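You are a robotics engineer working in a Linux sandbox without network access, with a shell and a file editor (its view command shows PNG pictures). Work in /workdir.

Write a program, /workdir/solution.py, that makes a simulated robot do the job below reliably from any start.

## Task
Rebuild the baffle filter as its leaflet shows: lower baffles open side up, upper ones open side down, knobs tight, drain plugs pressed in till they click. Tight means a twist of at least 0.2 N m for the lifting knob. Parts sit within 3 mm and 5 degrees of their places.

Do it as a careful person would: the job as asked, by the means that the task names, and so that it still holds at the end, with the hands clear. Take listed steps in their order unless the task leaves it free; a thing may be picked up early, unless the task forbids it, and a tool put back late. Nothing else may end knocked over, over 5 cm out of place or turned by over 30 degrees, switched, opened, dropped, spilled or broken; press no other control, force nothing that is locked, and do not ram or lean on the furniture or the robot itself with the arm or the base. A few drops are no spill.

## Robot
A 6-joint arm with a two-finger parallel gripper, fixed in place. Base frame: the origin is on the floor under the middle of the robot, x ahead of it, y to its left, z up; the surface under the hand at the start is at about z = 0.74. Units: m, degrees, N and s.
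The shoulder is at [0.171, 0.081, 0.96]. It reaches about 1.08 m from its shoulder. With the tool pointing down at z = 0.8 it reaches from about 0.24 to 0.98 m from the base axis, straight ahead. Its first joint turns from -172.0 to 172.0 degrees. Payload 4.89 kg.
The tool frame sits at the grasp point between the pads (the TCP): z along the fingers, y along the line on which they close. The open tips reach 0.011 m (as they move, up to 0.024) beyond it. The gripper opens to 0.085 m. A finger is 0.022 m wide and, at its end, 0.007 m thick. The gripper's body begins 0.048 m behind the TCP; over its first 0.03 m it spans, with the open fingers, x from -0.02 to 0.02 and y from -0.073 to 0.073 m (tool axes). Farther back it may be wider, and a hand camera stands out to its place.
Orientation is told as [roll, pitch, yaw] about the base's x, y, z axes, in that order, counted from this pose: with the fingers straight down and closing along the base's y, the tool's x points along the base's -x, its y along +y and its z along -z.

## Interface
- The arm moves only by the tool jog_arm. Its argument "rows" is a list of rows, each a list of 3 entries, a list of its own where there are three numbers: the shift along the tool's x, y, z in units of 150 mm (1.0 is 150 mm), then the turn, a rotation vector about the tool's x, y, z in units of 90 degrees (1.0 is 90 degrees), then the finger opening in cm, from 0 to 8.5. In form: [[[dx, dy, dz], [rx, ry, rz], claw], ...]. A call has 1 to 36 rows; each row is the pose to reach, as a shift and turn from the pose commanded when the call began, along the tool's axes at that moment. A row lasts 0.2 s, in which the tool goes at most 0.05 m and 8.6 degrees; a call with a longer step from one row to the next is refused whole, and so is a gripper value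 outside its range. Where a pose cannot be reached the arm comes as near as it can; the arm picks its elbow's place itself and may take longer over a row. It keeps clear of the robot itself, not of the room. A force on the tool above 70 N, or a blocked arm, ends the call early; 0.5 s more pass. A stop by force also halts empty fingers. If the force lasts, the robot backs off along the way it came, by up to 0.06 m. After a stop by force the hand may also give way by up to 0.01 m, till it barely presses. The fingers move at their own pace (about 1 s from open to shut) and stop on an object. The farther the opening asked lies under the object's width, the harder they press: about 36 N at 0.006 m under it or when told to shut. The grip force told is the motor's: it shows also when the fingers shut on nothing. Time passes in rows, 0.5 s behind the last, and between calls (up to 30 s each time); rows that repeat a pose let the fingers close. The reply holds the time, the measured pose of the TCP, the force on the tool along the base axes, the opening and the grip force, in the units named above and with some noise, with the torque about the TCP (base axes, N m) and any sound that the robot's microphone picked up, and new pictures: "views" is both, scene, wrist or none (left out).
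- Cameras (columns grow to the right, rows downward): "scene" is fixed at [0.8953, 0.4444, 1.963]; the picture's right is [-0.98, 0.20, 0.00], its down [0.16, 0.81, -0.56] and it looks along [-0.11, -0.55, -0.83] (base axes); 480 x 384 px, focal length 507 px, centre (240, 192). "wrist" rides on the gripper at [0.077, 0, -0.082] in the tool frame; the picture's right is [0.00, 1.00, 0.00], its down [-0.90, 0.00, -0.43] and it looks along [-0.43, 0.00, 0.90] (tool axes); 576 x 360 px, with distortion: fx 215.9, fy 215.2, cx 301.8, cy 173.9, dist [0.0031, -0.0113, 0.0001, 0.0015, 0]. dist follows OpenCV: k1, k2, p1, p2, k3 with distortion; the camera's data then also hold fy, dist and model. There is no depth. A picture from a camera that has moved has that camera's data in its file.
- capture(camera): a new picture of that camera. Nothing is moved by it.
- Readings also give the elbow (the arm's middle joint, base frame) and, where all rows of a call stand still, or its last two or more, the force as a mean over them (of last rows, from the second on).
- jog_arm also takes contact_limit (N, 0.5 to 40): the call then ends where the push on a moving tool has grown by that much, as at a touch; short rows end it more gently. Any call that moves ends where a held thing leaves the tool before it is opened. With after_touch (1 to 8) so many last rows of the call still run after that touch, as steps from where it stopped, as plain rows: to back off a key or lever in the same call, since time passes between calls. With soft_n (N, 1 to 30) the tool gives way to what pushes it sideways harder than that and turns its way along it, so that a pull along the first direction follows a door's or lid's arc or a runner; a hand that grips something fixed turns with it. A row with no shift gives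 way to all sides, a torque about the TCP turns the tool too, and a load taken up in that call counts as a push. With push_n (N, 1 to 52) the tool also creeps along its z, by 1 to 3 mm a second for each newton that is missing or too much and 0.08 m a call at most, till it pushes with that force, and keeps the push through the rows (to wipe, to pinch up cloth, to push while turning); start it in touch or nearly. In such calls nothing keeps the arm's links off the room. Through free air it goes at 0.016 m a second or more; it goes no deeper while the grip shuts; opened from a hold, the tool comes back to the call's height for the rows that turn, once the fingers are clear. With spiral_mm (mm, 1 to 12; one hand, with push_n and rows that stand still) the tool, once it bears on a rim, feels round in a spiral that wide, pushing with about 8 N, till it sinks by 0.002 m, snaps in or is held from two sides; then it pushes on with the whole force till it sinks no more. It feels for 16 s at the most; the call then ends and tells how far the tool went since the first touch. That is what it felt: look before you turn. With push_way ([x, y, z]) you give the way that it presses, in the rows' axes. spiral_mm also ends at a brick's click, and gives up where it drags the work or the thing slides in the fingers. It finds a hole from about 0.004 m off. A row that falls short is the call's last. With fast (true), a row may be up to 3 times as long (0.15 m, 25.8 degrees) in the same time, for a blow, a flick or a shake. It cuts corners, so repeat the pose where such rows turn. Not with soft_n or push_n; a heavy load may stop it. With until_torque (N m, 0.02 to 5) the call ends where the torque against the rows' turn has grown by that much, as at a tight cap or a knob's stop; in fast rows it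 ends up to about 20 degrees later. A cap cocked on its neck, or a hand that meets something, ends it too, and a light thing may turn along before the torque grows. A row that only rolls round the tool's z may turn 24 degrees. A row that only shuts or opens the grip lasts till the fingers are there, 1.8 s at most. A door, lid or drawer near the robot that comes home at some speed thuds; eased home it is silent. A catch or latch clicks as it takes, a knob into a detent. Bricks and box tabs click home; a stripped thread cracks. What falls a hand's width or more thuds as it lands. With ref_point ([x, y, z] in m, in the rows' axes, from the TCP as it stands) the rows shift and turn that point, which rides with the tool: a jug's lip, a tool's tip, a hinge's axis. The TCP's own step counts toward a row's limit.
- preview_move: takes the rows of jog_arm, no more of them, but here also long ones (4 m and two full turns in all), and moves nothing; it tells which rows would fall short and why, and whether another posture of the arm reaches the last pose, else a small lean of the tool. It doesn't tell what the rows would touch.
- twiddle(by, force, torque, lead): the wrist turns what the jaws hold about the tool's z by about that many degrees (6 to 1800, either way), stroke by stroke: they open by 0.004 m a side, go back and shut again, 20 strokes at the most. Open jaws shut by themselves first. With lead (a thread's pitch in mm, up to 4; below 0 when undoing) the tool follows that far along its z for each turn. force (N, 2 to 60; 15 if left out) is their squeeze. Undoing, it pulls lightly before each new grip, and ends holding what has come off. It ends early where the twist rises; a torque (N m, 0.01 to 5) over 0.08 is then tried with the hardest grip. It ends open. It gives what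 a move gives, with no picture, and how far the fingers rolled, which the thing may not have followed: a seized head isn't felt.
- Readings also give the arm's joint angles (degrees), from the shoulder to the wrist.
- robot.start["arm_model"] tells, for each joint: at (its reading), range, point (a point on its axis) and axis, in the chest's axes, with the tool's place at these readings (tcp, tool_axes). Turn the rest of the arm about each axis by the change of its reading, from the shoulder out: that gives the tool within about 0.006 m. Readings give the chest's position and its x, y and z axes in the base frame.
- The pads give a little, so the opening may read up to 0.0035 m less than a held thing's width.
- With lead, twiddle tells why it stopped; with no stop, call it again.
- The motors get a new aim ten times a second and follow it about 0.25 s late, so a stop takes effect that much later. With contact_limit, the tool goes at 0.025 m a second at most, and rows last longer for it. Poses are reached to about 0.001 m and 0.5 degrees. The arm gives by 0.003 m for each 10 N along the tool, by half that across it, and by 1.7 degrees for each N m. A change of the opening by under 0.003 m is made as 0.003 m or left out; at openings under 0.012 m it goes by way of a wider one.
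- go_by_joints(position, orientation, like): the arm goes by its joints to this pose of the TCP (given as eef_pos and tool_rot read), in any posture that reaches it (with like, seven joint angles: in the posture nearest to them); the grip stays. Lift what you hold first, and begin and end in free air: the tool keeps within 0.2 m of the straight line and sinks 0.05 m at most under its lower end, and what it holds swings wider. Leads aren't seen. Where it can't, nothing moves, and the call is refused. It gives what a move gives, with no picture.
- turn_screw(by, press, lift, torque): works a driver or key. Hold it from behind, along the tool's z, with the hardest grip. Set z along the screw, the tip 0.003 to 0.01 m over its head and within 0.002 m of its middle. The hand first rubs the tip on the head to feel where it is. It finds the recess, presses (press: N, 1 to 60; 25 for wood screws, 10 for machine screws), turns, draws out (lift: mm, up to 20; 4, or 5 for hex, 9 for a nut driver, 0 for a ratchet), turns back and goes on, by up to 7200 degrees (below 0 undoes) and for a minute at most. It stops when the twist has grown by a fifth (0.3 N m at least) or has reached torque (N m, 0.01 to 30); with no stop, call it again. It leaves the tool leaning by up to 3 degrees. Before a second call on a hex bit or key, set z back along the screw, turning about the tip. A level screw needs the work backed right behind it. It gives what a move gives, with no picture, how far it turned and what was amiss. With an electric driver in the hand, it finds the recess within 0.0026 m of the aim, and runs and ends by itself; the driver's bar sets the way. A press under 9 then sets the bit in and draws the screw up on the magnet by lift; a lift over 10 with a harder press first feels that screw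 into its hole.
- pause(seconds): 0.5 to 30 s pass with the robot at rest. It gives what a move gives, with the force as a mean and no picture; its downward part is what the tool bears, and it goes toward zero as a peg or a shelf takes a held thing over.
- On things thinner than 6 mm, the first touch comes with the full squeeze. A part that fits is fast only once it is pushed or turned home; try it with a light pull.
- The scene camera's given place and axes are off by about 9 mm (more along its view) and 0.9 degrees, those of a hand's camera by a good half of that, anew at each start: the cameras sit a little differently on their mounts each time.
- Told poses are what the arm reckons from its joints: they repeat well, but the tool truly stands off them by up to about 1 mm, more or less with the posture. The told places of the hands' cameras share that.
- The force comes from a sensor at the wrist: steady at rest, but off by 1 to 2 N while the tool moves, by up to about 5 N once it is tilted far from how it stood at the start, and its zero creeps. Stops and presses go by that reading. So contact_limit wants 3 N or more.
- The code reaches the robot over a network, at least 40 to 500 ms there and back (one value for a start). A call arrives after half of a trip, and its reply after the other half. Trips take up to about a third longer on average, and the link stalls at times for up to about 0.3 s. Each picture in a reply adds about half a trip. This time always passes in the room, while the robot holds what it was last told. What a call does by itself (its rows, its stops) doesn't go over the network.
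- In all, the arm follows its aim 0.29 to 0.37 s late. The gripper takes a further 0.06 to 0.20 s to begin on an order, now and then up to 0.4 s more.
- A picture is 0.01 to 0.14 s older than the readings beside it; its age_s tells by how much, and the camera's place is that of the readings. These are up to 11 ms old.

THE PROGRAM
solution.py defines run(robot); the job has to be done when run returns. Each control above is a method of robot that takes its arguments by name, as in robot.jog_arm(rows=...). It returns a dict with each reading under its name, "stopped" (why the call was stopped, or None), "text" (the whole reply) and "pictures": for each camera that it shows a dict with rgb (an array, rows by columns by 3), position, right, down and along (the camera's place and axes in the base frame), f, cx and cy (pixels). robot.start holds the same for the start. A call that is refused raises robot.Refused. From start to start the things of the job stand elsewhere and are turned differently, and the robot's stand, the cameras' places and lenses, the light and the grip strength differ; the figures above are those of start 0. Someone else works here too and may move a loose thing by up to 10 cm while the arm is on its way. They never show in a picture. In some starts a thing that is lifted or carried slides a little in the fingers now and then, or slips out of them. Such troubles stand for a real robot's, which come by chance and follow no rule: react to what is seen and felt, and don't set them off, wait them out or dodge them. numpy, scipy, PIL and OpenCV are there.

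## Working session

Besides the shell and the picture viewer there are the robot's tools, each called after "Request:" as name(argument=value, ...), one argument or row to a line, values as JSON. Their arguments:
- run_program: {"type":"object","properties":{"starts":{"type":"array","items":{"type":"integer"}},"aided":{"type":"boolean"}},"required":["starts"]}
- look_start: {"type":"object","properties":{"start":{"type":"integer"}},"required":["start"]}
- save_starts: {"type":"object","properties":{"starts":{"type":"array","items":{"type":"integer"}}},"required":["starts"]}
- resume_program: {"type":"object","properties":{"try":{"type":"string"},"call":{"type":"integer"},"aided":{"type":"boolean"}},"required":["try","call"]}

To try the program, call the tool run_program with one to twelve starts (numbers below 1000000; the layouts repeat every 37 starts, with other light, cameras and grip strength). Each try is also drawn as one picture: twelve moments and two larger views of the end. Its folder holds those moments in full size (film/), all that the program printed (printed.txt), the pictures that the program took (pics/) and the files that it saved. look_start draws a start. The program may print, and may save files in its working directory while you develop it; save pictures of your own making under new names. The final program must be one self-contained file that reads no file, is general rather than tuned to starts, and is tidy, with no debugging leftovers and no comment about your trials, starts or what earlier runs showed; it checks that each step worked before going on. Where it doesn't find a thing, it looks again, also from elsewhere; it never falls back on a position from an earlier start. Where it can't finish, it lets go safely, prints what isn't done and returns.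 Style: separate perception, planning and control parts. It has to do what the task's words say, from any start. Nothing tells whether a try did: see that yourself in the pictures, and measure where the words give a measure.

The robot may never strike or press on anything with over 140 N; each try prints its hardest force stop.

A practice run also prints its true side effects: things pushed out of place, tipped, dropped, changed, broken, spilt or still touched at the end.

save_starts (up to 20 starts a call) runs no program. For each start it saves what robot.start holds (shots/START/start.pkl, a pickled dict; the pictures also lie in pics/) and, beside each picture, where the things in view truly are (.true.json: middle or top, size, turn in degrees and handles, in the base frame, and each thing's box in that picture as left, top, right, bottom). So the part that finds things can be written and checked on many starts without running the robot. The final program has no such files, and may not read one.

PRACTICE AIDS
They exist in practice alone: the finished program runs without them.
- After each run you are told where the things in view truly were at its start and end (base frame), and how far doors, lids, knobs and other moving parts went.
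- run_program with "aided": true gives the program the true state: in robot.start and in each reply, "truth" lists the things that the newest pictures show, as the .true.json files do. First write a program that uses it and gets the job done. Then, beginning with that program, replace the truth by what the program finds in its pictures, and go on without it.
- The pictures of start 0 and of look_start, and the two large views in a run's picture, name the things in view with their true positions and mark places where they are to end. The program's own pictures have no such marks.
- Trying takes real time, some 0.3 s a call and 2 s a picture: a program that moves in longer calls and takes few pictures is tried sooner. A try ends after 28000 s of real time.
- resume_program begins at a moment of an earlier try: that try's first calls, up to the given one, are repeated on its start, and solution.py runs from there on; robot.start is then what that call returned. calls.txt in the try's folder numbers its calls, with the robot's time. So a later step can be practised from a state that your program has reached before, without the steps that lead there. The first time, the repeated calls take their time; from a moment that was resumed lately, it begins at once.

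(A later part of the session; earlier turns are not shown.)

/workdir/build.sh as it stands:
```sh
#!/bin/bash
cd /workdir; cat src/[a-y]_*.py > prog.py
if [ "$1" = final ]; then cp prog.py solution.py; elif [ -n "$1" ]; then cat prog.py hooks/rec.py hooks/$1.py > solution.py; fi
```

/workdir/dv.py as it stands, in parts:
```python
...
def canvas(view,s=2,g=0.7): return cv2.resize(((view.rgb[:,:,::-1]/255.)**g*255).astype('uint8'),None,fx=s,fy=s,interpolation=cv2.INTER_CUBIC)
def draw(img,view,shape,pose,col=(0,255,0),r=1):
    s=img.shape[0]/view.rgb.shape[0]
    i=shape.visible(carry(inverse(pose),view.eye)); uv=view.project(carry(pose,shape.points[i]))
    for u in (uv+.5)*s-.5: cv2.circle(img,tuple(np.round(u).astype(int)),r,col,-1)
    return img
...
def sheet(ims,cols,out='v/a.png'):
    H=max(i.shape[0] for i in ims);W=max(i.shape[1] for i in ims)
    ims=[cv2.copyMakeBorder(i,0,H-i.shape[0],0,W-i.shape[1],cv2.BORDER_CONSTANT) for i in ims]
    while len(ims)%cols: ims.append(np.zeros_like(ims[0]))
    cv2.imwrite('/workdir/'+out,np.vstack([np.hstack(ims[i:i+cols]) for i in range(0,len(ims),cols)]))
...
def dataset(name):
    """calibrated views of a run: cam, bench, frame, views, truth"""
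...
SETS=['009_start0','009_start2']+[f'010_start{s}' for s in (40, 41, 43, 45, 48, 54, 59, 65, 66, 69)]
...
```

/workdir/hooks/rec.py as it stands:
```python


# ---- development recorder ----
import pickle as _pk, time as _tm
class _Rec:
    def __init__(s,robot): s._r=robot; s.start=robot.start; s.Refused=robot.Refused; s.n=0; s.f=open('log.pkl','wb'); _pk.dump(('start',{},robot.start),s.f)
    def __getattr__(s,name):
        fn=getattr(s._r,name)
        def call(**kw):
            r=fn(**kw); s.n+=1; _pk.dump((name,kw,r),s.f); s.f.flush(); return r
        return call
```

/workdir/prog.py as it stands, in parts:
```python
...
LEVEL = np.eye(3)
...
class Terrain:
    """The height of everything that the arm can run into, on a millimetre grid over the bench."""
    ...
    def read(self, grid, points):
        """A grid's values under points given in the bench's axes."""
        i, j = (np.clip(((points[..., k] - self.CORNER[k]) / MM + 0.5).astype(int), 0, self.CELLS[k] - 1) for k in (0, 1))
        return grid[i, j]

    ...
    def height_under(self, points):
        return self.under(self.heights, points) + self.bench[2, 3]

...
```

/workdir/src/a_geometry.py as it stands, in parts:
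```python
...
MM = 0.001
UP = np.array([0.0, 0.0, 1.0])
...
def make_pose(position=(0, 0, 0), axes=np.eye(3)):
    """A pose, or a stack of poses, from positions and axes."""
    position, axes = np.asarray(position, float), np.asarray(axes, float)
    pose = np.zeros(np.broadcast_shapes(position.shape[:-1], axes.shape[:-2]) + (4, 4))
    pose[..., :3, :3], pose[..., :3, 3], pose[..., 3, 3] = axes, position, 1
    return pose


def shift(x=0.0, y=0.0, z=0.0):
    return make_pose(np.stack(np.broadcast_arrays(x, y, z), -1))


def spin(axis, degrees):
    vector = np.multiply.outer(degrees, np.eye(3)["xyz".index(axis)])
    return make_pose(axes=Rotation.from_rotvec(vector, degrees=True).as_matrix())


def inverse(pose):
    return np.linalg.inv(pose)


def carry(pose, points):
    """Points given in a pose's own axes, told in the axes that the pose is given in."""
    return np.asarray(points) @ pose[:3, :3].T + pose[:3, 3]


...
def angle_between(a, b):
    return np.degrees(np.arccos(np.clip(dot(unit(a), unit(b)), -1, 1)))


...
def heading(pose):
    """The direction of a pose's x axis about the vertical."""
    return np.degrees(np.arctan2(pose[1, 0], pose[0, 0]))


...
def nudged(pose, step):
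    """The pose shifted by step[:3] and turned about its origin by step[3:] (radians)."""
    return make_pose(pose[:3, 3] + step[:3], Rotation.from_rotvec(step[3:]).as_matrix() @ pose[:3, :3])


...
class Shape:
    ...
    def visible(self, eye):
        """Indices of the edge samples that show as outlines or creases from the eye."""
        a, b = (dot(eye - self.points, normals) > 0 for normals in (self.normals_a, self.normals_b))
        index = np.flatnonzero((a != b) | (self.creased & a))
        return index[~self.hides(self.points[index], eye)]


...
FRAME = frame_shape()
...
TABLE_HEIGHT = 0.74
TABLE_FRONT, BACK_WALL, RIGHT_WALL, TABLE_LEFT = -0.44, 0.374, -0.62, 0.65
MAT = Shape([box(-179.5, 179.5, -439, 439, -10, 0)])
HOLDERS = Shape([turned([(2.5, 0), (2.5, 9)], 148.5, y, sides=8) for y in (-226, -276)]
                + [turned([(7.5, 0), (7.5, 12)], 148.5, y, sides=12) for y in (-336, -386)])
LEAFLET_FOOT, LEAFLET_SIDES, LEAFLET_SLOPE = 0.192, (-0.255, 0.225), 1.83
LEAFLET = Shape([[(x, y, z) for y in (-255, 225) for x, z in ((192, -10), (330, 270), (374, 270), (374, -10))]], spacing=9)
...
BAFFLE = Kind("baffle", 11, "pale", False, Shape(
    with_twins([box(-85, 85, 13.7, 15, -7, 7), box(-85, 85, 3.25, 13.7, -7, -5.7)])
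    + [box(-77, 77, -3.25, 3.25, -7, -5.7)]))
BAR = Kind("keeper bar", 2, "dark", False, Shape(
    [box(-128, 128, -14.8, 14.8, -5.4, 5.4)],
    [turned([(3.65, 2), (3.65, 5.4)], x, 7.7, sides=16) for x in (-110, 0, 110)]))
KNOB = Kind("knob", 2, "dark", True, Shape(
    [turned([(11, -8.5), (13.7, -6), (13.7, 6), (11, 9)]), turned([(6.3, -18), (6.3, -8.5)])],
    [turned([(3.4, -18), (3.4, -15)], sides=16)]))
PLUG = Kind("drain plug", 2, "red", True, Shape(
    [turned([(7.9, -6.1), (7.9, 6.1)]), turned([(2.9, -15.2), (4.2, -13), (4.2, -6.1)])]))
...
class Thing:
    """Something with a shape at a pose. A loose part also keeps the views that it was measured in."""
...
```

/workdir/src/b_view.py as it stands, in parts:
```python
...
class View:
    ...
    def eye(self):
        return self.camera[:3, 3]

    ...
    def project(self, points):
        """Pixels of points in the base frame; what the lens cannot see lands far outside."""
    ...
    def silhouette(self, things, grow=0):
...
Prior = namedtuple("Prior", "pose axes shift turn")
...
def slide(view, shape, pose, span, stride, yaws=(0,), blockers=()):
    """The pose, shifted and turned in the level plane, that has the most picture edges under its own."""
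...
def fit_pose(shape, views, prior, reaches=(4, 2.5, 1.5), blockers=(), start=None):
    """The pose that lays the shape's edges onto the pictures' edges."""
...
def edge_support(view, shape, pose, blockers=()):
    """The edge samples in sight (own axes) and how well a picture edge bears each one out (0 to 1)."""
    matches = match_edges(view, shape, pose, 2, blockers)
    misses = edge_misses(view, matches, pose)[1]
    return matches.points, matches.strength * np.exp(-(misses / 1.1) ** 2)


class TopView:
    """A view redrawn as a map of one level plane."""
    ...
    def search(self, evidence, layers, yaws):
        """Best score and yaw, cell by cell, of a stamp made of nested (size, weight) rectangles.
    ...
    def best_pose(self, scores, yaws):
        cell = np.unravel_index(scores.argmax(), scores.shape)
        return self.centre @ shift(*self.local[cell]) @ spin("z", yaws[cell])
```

View /workdir/v/a.png

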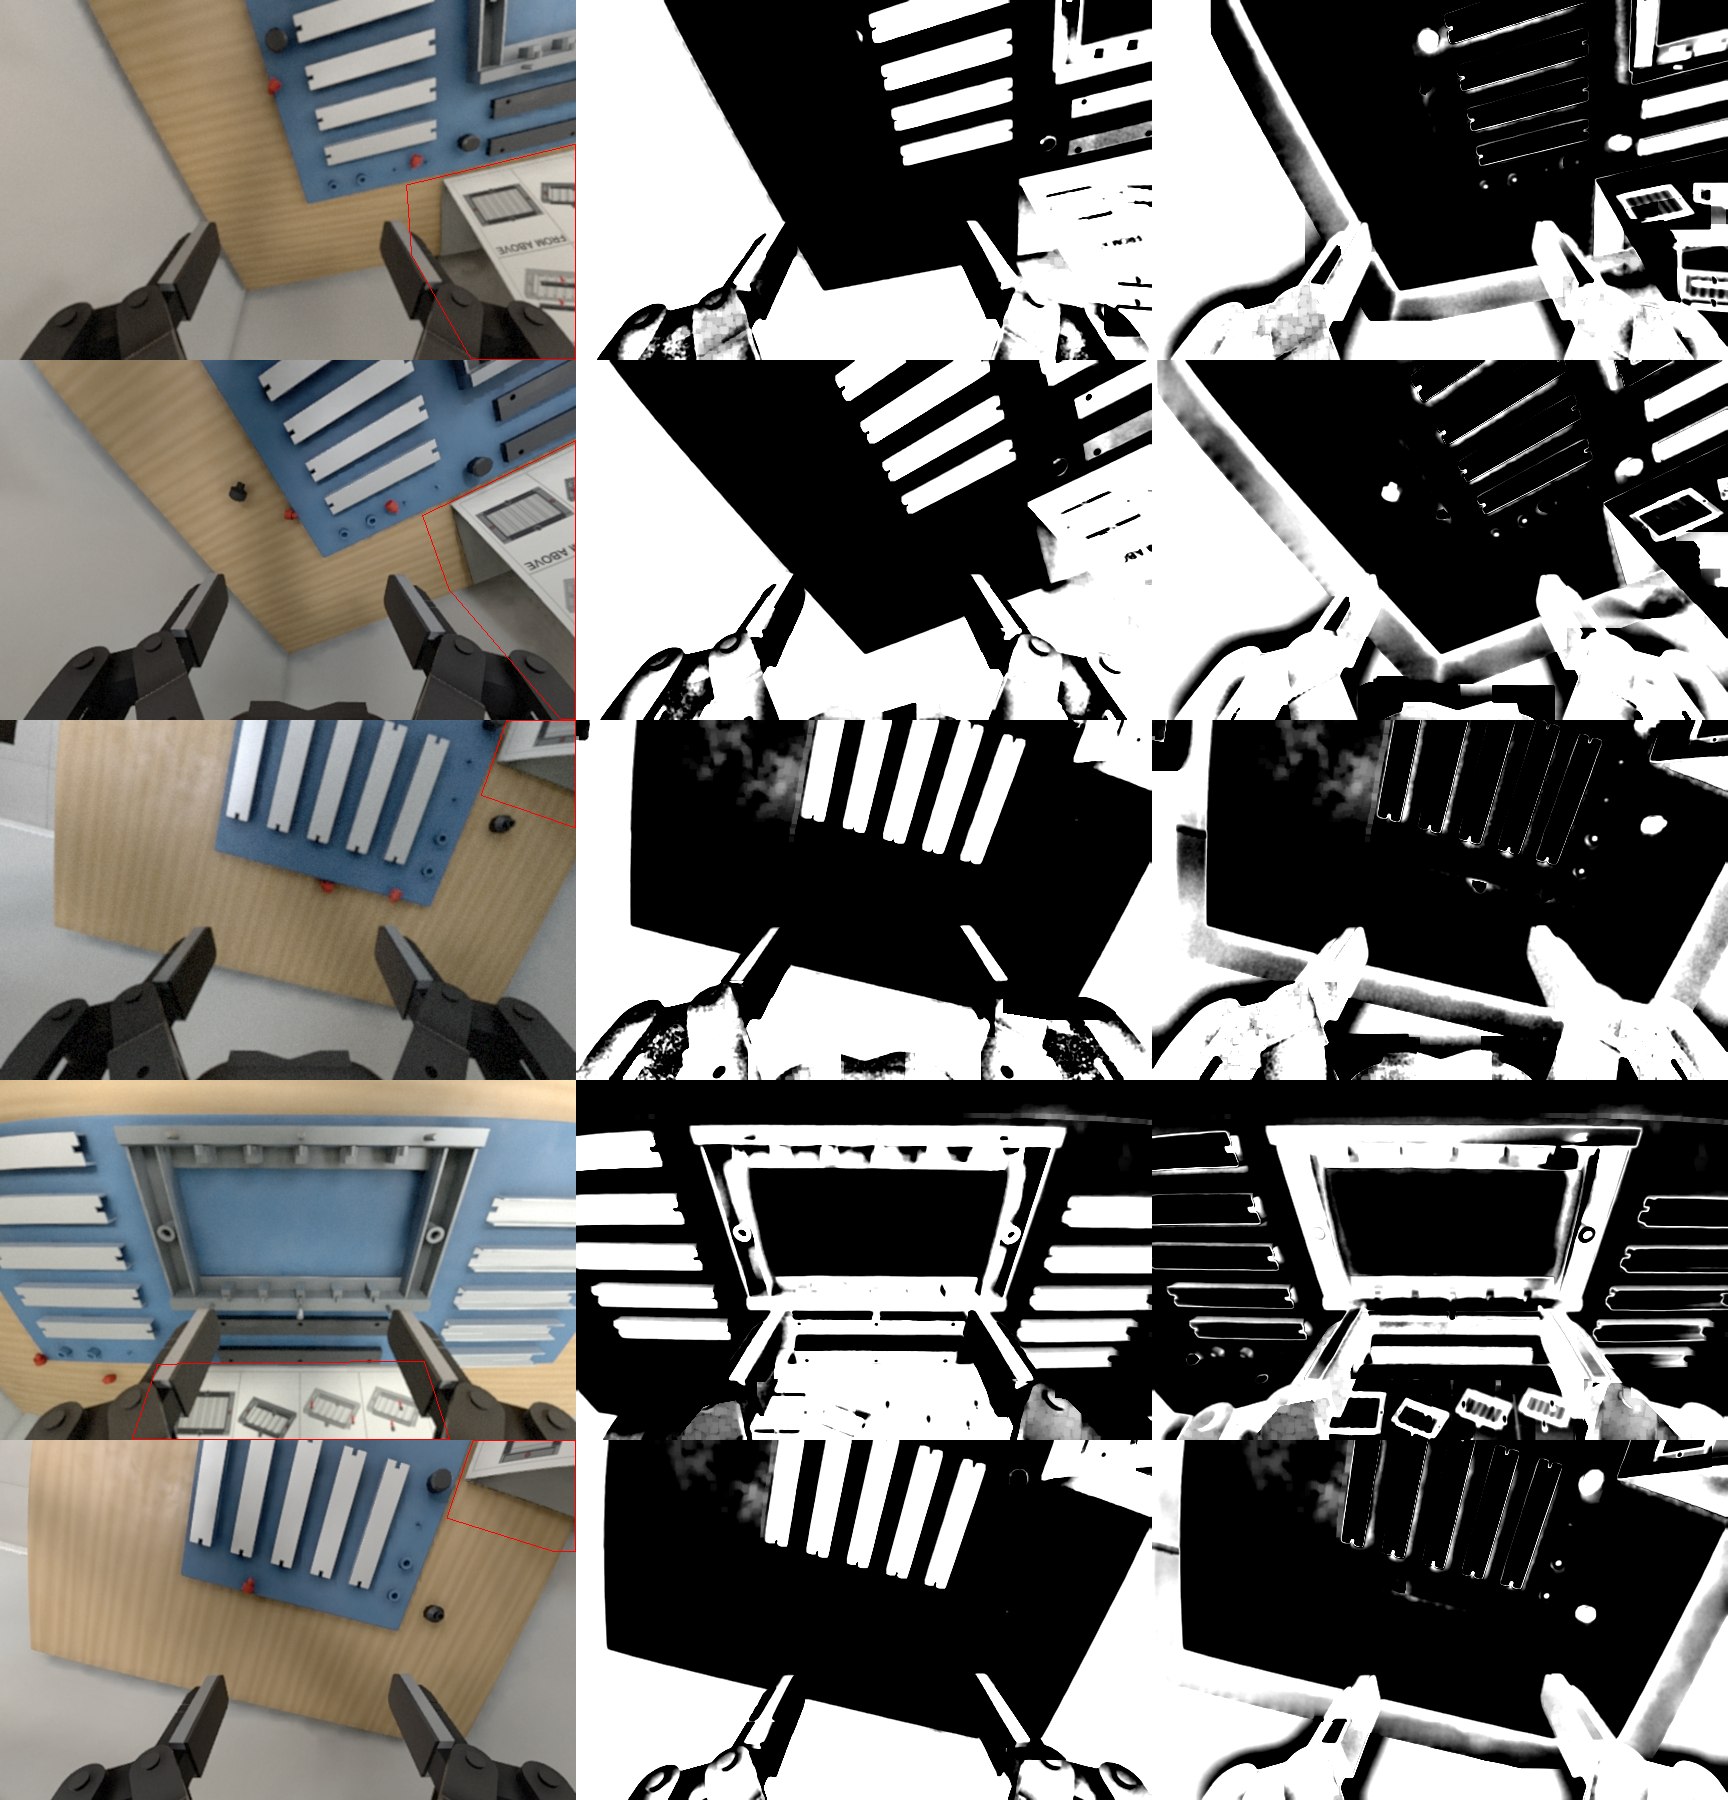

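```bash
cd /workdir; cat > src/d_parts.py <<'E'


def settled(ground, shape, pose):
    """The pose lowered and tipped on the ground till its middle sinks no further."""
    for limit in (0.3, 0.2, 0.05):
        arms = shape.points @ pose[:3, :3].T
        gaps = arms[:, 2] + pose[2, 3] - ground.height_under(arms + pose[:3, 3])
        lifts = np.c_[np.ones(len(arms)), arms[:, 1], -arms[:, 0]]
        rise, *tip = linprog([1, 0, 0], -lifts, gaps, bounds=[(None, None), (-limit, limit), (-limit, limit)]).x
        pose = nudged(pose, np.array([0, 0, rise, *tip, 0]))
        if np.abs(tip).max() < 0.01:
            break
    return pose


def ways_to_lie(kind, yaw):
    """The orientations in which a part can rest on a level top."""
    if kind.round:
        return [np.eye(4), spin("x", 180)] + [spin("z", turn) @ spin("y", 90) for turn in range(0, 360, 24)]
    if kind is BAR:
        return [spin("z", yaw), spin("z", yaw + 180)]
    return [spin("z", yaw) @ spin("x", roll) for roll in (0, 180, 90, -90)]


def likeness(view, part, blockers):
    """How well a picture bears a part out: a score, and the shares of edges in sight, of edges found, of colour."""
    points, support = edge_support(view, part.shape, part.pose, blockers)
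    inside = view.silhouette([part]) & (view.clear > 0)
    if len(points) < 8 or not inside.any():
        return Likeness(0, 0, 0, 0)
    cells = np.floor(view.project(carry(part.pose, points)) / 2)
    _, cell, crowd = np.unique(cells @ (1, 4096), return_inverse=True, return_counts=True)
    colour = getattr(view, part.kind.colour)[inside]
    score = ((support - 0.35) / crowd[cell]).sum() + 0.15 * (colour - 0.5).sum()
    whole = len(part.shape.visible(carry(inverse(part.pose), view.eye)))
    return Likeness(score, len(points) / whole, support.mean(), colour.mean())


Likeness = namedtuple("Likeness", "score in_sight edges colour")


def plausible(like):
    return like.edges > 0.4 and like.colour > 0.55


def resting_prior(kind, pose):
    if kind.round:
        return Prior(pose, LEVEL, (10, 10, 0.5), (5, 5, 30))
    return Prior(pose, pose[:3, :3], (20, 20, 0.5), (2, 0.5, 10))


def identify(kind, views, spot, ground, blockers):
    """The resting pose that fits a part best which the first view shows at a spot."""
    view, shape = views[0], kind.shape
    ray = spot[:3, 3] - view.eye
    around = carry(spot, np.vstack(shape.corners) * (1.5 if kind.round else 1.05))
    levels = np.unique(ground.height_under(around).round(3))[[0, -1]]

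    def on_ray(pose, height):
        return make_pose(view.eye + ray * (height - view.eye[2]) / ray[2], pose[:3, :3])

    def score(pose):
        return sum(likeness(each, Thing(shape, pose, kind), blockers).score for each in views)

    def refined(pose):
        return fit_pose(shape, views, resting_prior(kind, pose), (3, 2, 1.5), blockers)

    guesses = []
    for level, way in product(set(levels), ways_to_lie(kind, heading(spot))):
        guess = on_ray(way, level - (shape.points @ way[2, :3]).min())
        guesses.append(slide(view, shape, guess, 5 * MM, MM, (0,) if kind.round else (-2, 0, 2)))
    fits = [refined(guess) for guess in sorted(guesses, key=score)[-4:]]
    if levels[1] > levels[0]:
        fits += [refined(settled(ground, shape, pose)) for pose in fits]
    return Thing(shape, max(fits, key=score), kind, tuple(views))


def spots_of(kind, view, bench, explained):
    """Level poses at which the picture has a patch of the part's colour and size, the best first."""
    height, cell = (7 * MM, 2 * MM) if kind.round else (9 * MM, 3 * MM)
    middle, half = np.array([[TABLE_FRONT, RIGHT_WALL], [BACK_WALL, TABLE_LEFT]]).T @ [[0.5, -0.5], [0.5, 0.5]] @ [1, 0], None
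    top = TopView(view, bench @ shift(*TABLE_MIDDLE, height), TABLE_SIZE / 2 - 8 * MM, cell)
    open_ground = top.seen & (top.draw(explained) < 0.5) & (np.linalg.norm(top.points - view.eye, axis=2) < 0.6)
    evidence = (top.draw(getattr(view, kind.colour)) - 0.3) * open_ground
    size = kind.shape.size[:2]
    layers = [(size * (0.8 if kind.round else 1), 1), (size + (0.024 if kind.round else 0.02), -0.5)]
    scores, yaws = top.search(evidence, layers, [0] if kind.round else range(0, 180, 4))
    while scores.max() > 0.42:
        spot = top.best_pose(scores, yaws)
        yield spot
        away = np.abs(carry(inverse(spot), top.points)[..., :2])
        scores[(away < size * (0.7, 0.75)).all(2)] = 0
E
python3 - <<'E'
p='/workdir/src/d_parts.py'; s=open(p).read()
s=s.replace("    middle, half = np.array([[TABLE_FRONT, RIGHT_WALL], [BACK_WALL, TABLE_LEFT]]).T @ [[0.5, -0.5], [0.5, 0.5]] @ [1, 0], None\n","")
open(p,'w').write(s)
p='/workdir/src/a_geometry.py'; s=open(p).read()
s=s.replace("TABLE_FRONT, BACK_WALL, RIGHT_WALL, TABLE_LEFT = -0.44, 0.374, -0.62, 0.65\n","""TABLE_FRONT, BACK_WALL, RIGHT_WALL, TABLE_LEFT = -0.44, 0.374, -0.62, 0.65
TABLE_MIDDLE = np.array([TABLE_FRONT + BACK_WALL, RIGHT_WALL + TABLE_LEFT]) / 2
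TABLE_SIZE = np.array([BACK_WALL - TABLE_FRONT, TABLE_LEFT - RIGHT_WALL])
""")
open(p,'w').write(s)
E
./build.sh; cat > t.py <<'E'
from dv import *
NM={BAFFLE:'baffle',BAR:'keeper bar',KNOB:'lifting knob',PLUG:'drain plug'}
def detect(v,bench,fr,ground):
    known=[Thing(FRAME,fr),Thing(LEAFLET,bench)]; out=[]
    for kind in (BAR,BAFFLE,KNOB,PLUG):
        for spot in spots_of(kind,v,bench,v.silhouette(known,1)):
            p=identify(kind,[v],spot,ground,known[:1]); l=likeness(v,p,known[:1]); out.append((p,l))
            if plausible(l): known.append(p)
    return out
if __name__=='__main__':
  for n in sys.argv[1:]:
    cam,bench,fr,V,T=dataset([x for x in SETS if x.endswith('t'+n)][0]); ground=Terrain(bench,[]); ims=[]
    for i,v in enumerate(V):
        if i in (1,3): continue
        t0=time.time(); out=detect(v,bench,fr,ground); im=canvas(v,1.2); line=f'{n} v{i} {time.time()-t0:.1f}s '
        for p,l in out:
            draw(im,v,p.shape,p.pose,(0,255,0) if plausible(l) else (0,0,255),0)
            c=[t for t in T if t['name']==NM[p.kind]]; t=min(c,key=lambda t:np.linalg.norm(p.position-t['centre']),default=None)
            mid=carry(p.pose,(0,0,-.0045 if p.kind.round else 0)); e=(mid-t['centre'])*1000 if t else np.ones(3)*99; tilt=angle_between(p.pose[:3,2],UP)
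            good=t and np.linalg.norm(e)<2.5 and abs(tilt-t['tilt'])<8
            if good and plausible(l): line+='+'
            else: line+=f"\n    {p.kind.name} {'ok' if plausible(l) else 'rej'} e={np.round(e)} tilt {tilt:.0f}/{t and t['tilt']} sight {l.in_sight:.2f} edg {l.edges:.2f} col {l.colour:.2f} "
        print(line); ims.append(im)
    sheet(ims[:9],3)
E
python3 t.py 66
```

```text
66 v0 0.9s 
    baffle ok e=[-0. -4. -3.] tilt 158/14 sight 1.00 edg 0.78 col 0.97 
    baffle ok e=[-1. -0.  0.] tilt 178/0 sight 0.62 edg 0.73 col 0.74 
    knob rej e=[ 222. 1016.   -9.] tilt 89/0 sight 1.00 edg 0.29 col 0.97 
    knob rej e=[ 233. 1001.   -9.] tilt 90/0 sight 0.95 edg 0.28 col 0.95 
66 v2 1.5s ++++++++++
    baffle ok e=[18.  9. -9.] tilt 179/8 sight 0.52 edg 0.87 col 0.89 
    knob ok e=[ -1. -18. -11.] tilt 2/2 sight 0.86 edg 0.86 col 0.87 
    knob ok e=[-1. -6.  1.] tilt 87/2 sight 0.89 edg 0.52 col 0.82 
66 v4 1.6s 
    keeper bar ok e=[33. 33.  0.] tilt 0/0 sight 0.66 edg 0.53 col 0.86 ++++
    baffle ok e=[ 0. -4. 11.] tilt 83/14 sight 1.00 edg 0.68 col 0.89 +
    baffle ok e=[ 6. -1. -9.] tilt 1/8 sight 1.00 edg 0.72 col 0.88 
    knob rej e=[110. 150.   1.] tilt 91/0 sight 0.97 edg 0.30 col 0.96 
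    knob rej e=[ 73. 146.   1.] tilt 0/0 sight 0.77 edg 0.18 col 0.98 
    knob rej e=[-10. 219.   1.] tilt 91/0 sight 1.00 edg 0.20 col 0.95 
    knob rej e=[-36. 235.   1.] tilt 90/0 sight 1.00 edg 0.34 col 0.89 
    knob rej e=[ 97. 158.   1.] tilt 89/0 sight 1.00 edg 0.21 col 0.99 
    knob rej e=[-23. 202.   1.] tilt 0/0 sight 0.81 edg 0.11 col 0.94 
    knob rej e=[ 18. 861.  -9.] tilt 91/0 sight 0.82 edg 0.15 col 0.98 
66 v5 0.7s 
    baffle ok e=[ 4.  0. -2.] tilt 158/14 sight 1.00 edg 0.80 col 0.95 
    baffle ok e=[114. 271.   1.] tilt 90/8 sight 0.36 edg 0.59 col 0.75 
66 v6 0.9s 
    baffle ok e=[-1. -0. -9.] tilt 0/8 sight 1.00 edg 0.70 col 0.97 
    knob rej e=[605. 616. -10.] tilt 87/0 sight 0.95 edg 0.22 col 0.66 
    knob rej e=[586. 634. -10.] tilt 85/0 sight 0.63 edg 0.40 col 0.75 
    knob rej e=[610. 596.  -9.] tilt 94/0 sight 1.00 edg 0.21 col 0.56 
    knob rej e=[641. 581. -10.] tilt 87/0 sight 0.78 edg 0.20 col 0.59 
66 v7 2.3s ++
    keeper bar rej e=[-458.  101.  -10.] tilt 0/0 sight 0.86 edg 0.19 col 0.78 +++++++
    knob rej e=[-294.  339.   -9.] tilt 89/0 sight 0.69 edg 0.23 col 0.98 
    knob rej e=[-450.  239.   -9.] tilt 88/0 sight 0.79 edg 0.32 col 0.90 
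    knob rej e=[-300.  310.   -9.] tilt 88/0 sight 1.00 edg 0.33 col 0.96 
    knob rej e=[-424.  238.   -9.] tilt 88/0 sight 1.00 edg 0.30 col 0.96 
    knob rej e=[-360.  284.  -10.] tilt 86/0 sight 0.89 edg 0.26 col 0.99 
    knob rej e=[-399.  256.   -9.] tilt 94/0 sight 1.00 edg 0.21 col 0.99 
    knob rej e=[-379.  264.  -10.] tilt 87/0 sight 1.00 edg 0.24 col 0.93 
    knob rej e=[-325.  298.   -9.] tilt 92/0 sight 1.00 edg 0.22 col 0.99 
    knob rej e=[-343.  294.   -9.] tilt 91/0 sight 0.94 edg 0.20 col 0.99 
    knob rej e=[-303.  313.  -10.] tilt 87/0 sight 0.90 edg 0.24 col 0.99 
    knob rej e=[-431.  242.   -9.] tilt 2/0 sight 0.77 edg 0.20 col 0.99 
    knob rej e=[-409.  261.   -9.] tilt 93/0 sight 0.78 edg 0.12 col 1.00 
    drain plug ok e=[99. 99. 99.] tilt 89/None sight 1.00 edg 0.82 col 0.67 
66 v8 2.1s 
    baffle ok e=[-3.  2. -0.] tilt 178/180 sight 0.84 edg 0.51 col 0.67 
    baffle rej e=[-15.  -8.  -0.] tilt 178/180 sight 0.72 edg 0.26 col 0.55 ++
    knob rej e=[74. 75.  1.] tilt 2/0 sight 1.00 edg 0.35 col 0.88 
    knob ok e=[10. 15. 12.] tilt 6/2 sight 0.79 edg 0.52 col 0.80 
    knob ok e=[ 0. 91.  1.] tilt 93/0 sight 1.00 edg 0.40 col 0.64 
    knob ok e=[11. 12. 11.] tilt 5/2 sight 0.72 edg 0.61 col 0.83 
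    knob rej e=[-120. -108.  -11.] tilt 179/2 sight 0.82 edg 0.26 col 0.93 
    knob rej e=[-179.  -39.  -10.] tilt 92/2 sight 0.94 edg 0.25 col 0.96 
    knob rej e=[-143. -124.  -10.] tilt 90/2 sight 0.53 edg 0.25 col 1.00 
    knob rej e=[-185.  -42.  -11.] tilt 1/2 sight 0.70 edg 0.10 col 1.00 
    knob rej e=[-134.  -93.  -10.] tilt 90/2 sight 1.00 edg 0.17 col 0.95 
    knob rej e=[-167.  -77.  -10.] tilt 92/2 sight 0.77 edg 0.18 col 0.98 
    knob rej e=[-147.  -89.  -10.] tilt 4/2 sight 0.78 edg 0.12 col 0.98 
    knob rej e=[-166.  -61.  -10.] tilt 93/2 sight 0.97 edg 0.18 col 0.91 
    knob rej e=[-144.  -78.  -10.] tilt 3/2 sight 0.91 edg 0.21 col 0.87 
66 v9 1.2s +++
    knob rej e=[65. 76.  1.] tilt 91/0 sight 1.00 edg 0.34 col 0.87 
    knob rej e=[75. 79.  1.] tilt 3/0 sight 0.77 edg 0.35 col 0.91 
    knob rej e=[-20.  90.   1.] tilt 88/0 sight 1.00 edg 0.33 col 0.47 
    drain plug ok e=[99. 99. 99.] tilt 88/None sight 0.93 edg 0.93 col 0.82 
66 v10 1.3s 
    knob ok e=[  7.  -4. -10.] tilt 4/2 sight 0.80 edg 0.54 col 0.85 
    knob rej e=[-2807.  5916.  3001.] tilt 90/0 sight 0.00 edg 0.00 col 0.00 
    knob rej e=[-1862.  6861.  3001.] tilt 90/0 sight 0.00 edg 0.00 col 0.00 
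    knob rej e=[-2135.  6587.  3001.] tilt 90/0 sight 0.00 edg 0.00 col 0.00 
    knob rej e=[-2409.  6314.  3001.] tilt 90/0 sight 0.00 edg 0.00 col 0.00 
    drain plug ok e=[99. 99. 99.] tilt 88/None sight 1.00 edg 0.83 col 0.84 
    drain plug ok e=[99. 99. 99.] tilt 90/None sight 1.00 edg 0.89 col 0.82 
66 v11 1.6s +
    knob rej e=[-148.   15.    0.] tilt 95/2 sight 0.56 edg 0.34 col 0.99 
    knob ok e=[-5. -8. 11.] tilt 3/2 sight 1.00 edg 0.61 col 0.87 
    knob rej e=[-181.  -24.  -11.] tilt 87/2 sight 0.51 edg 0.39 col 0.96 
    knob rej e=[-152.   -2.   -0.] tilt 91/2 sight 0.76 edg 0.37 col 0.80 
    knob ok e=[-1. -1.  1.] tilt 89/0 sight 1.00 edg 0.41 col 0.78 
    knob rej e=[-6. -1.  6.] tilt 112/2 sight 1.00 edg 0.38 col 0.90 
    drain plug ok e=[99. 99. 99.] tilt 89/None sight 1.00 edg 0.90 col 0.88 
```

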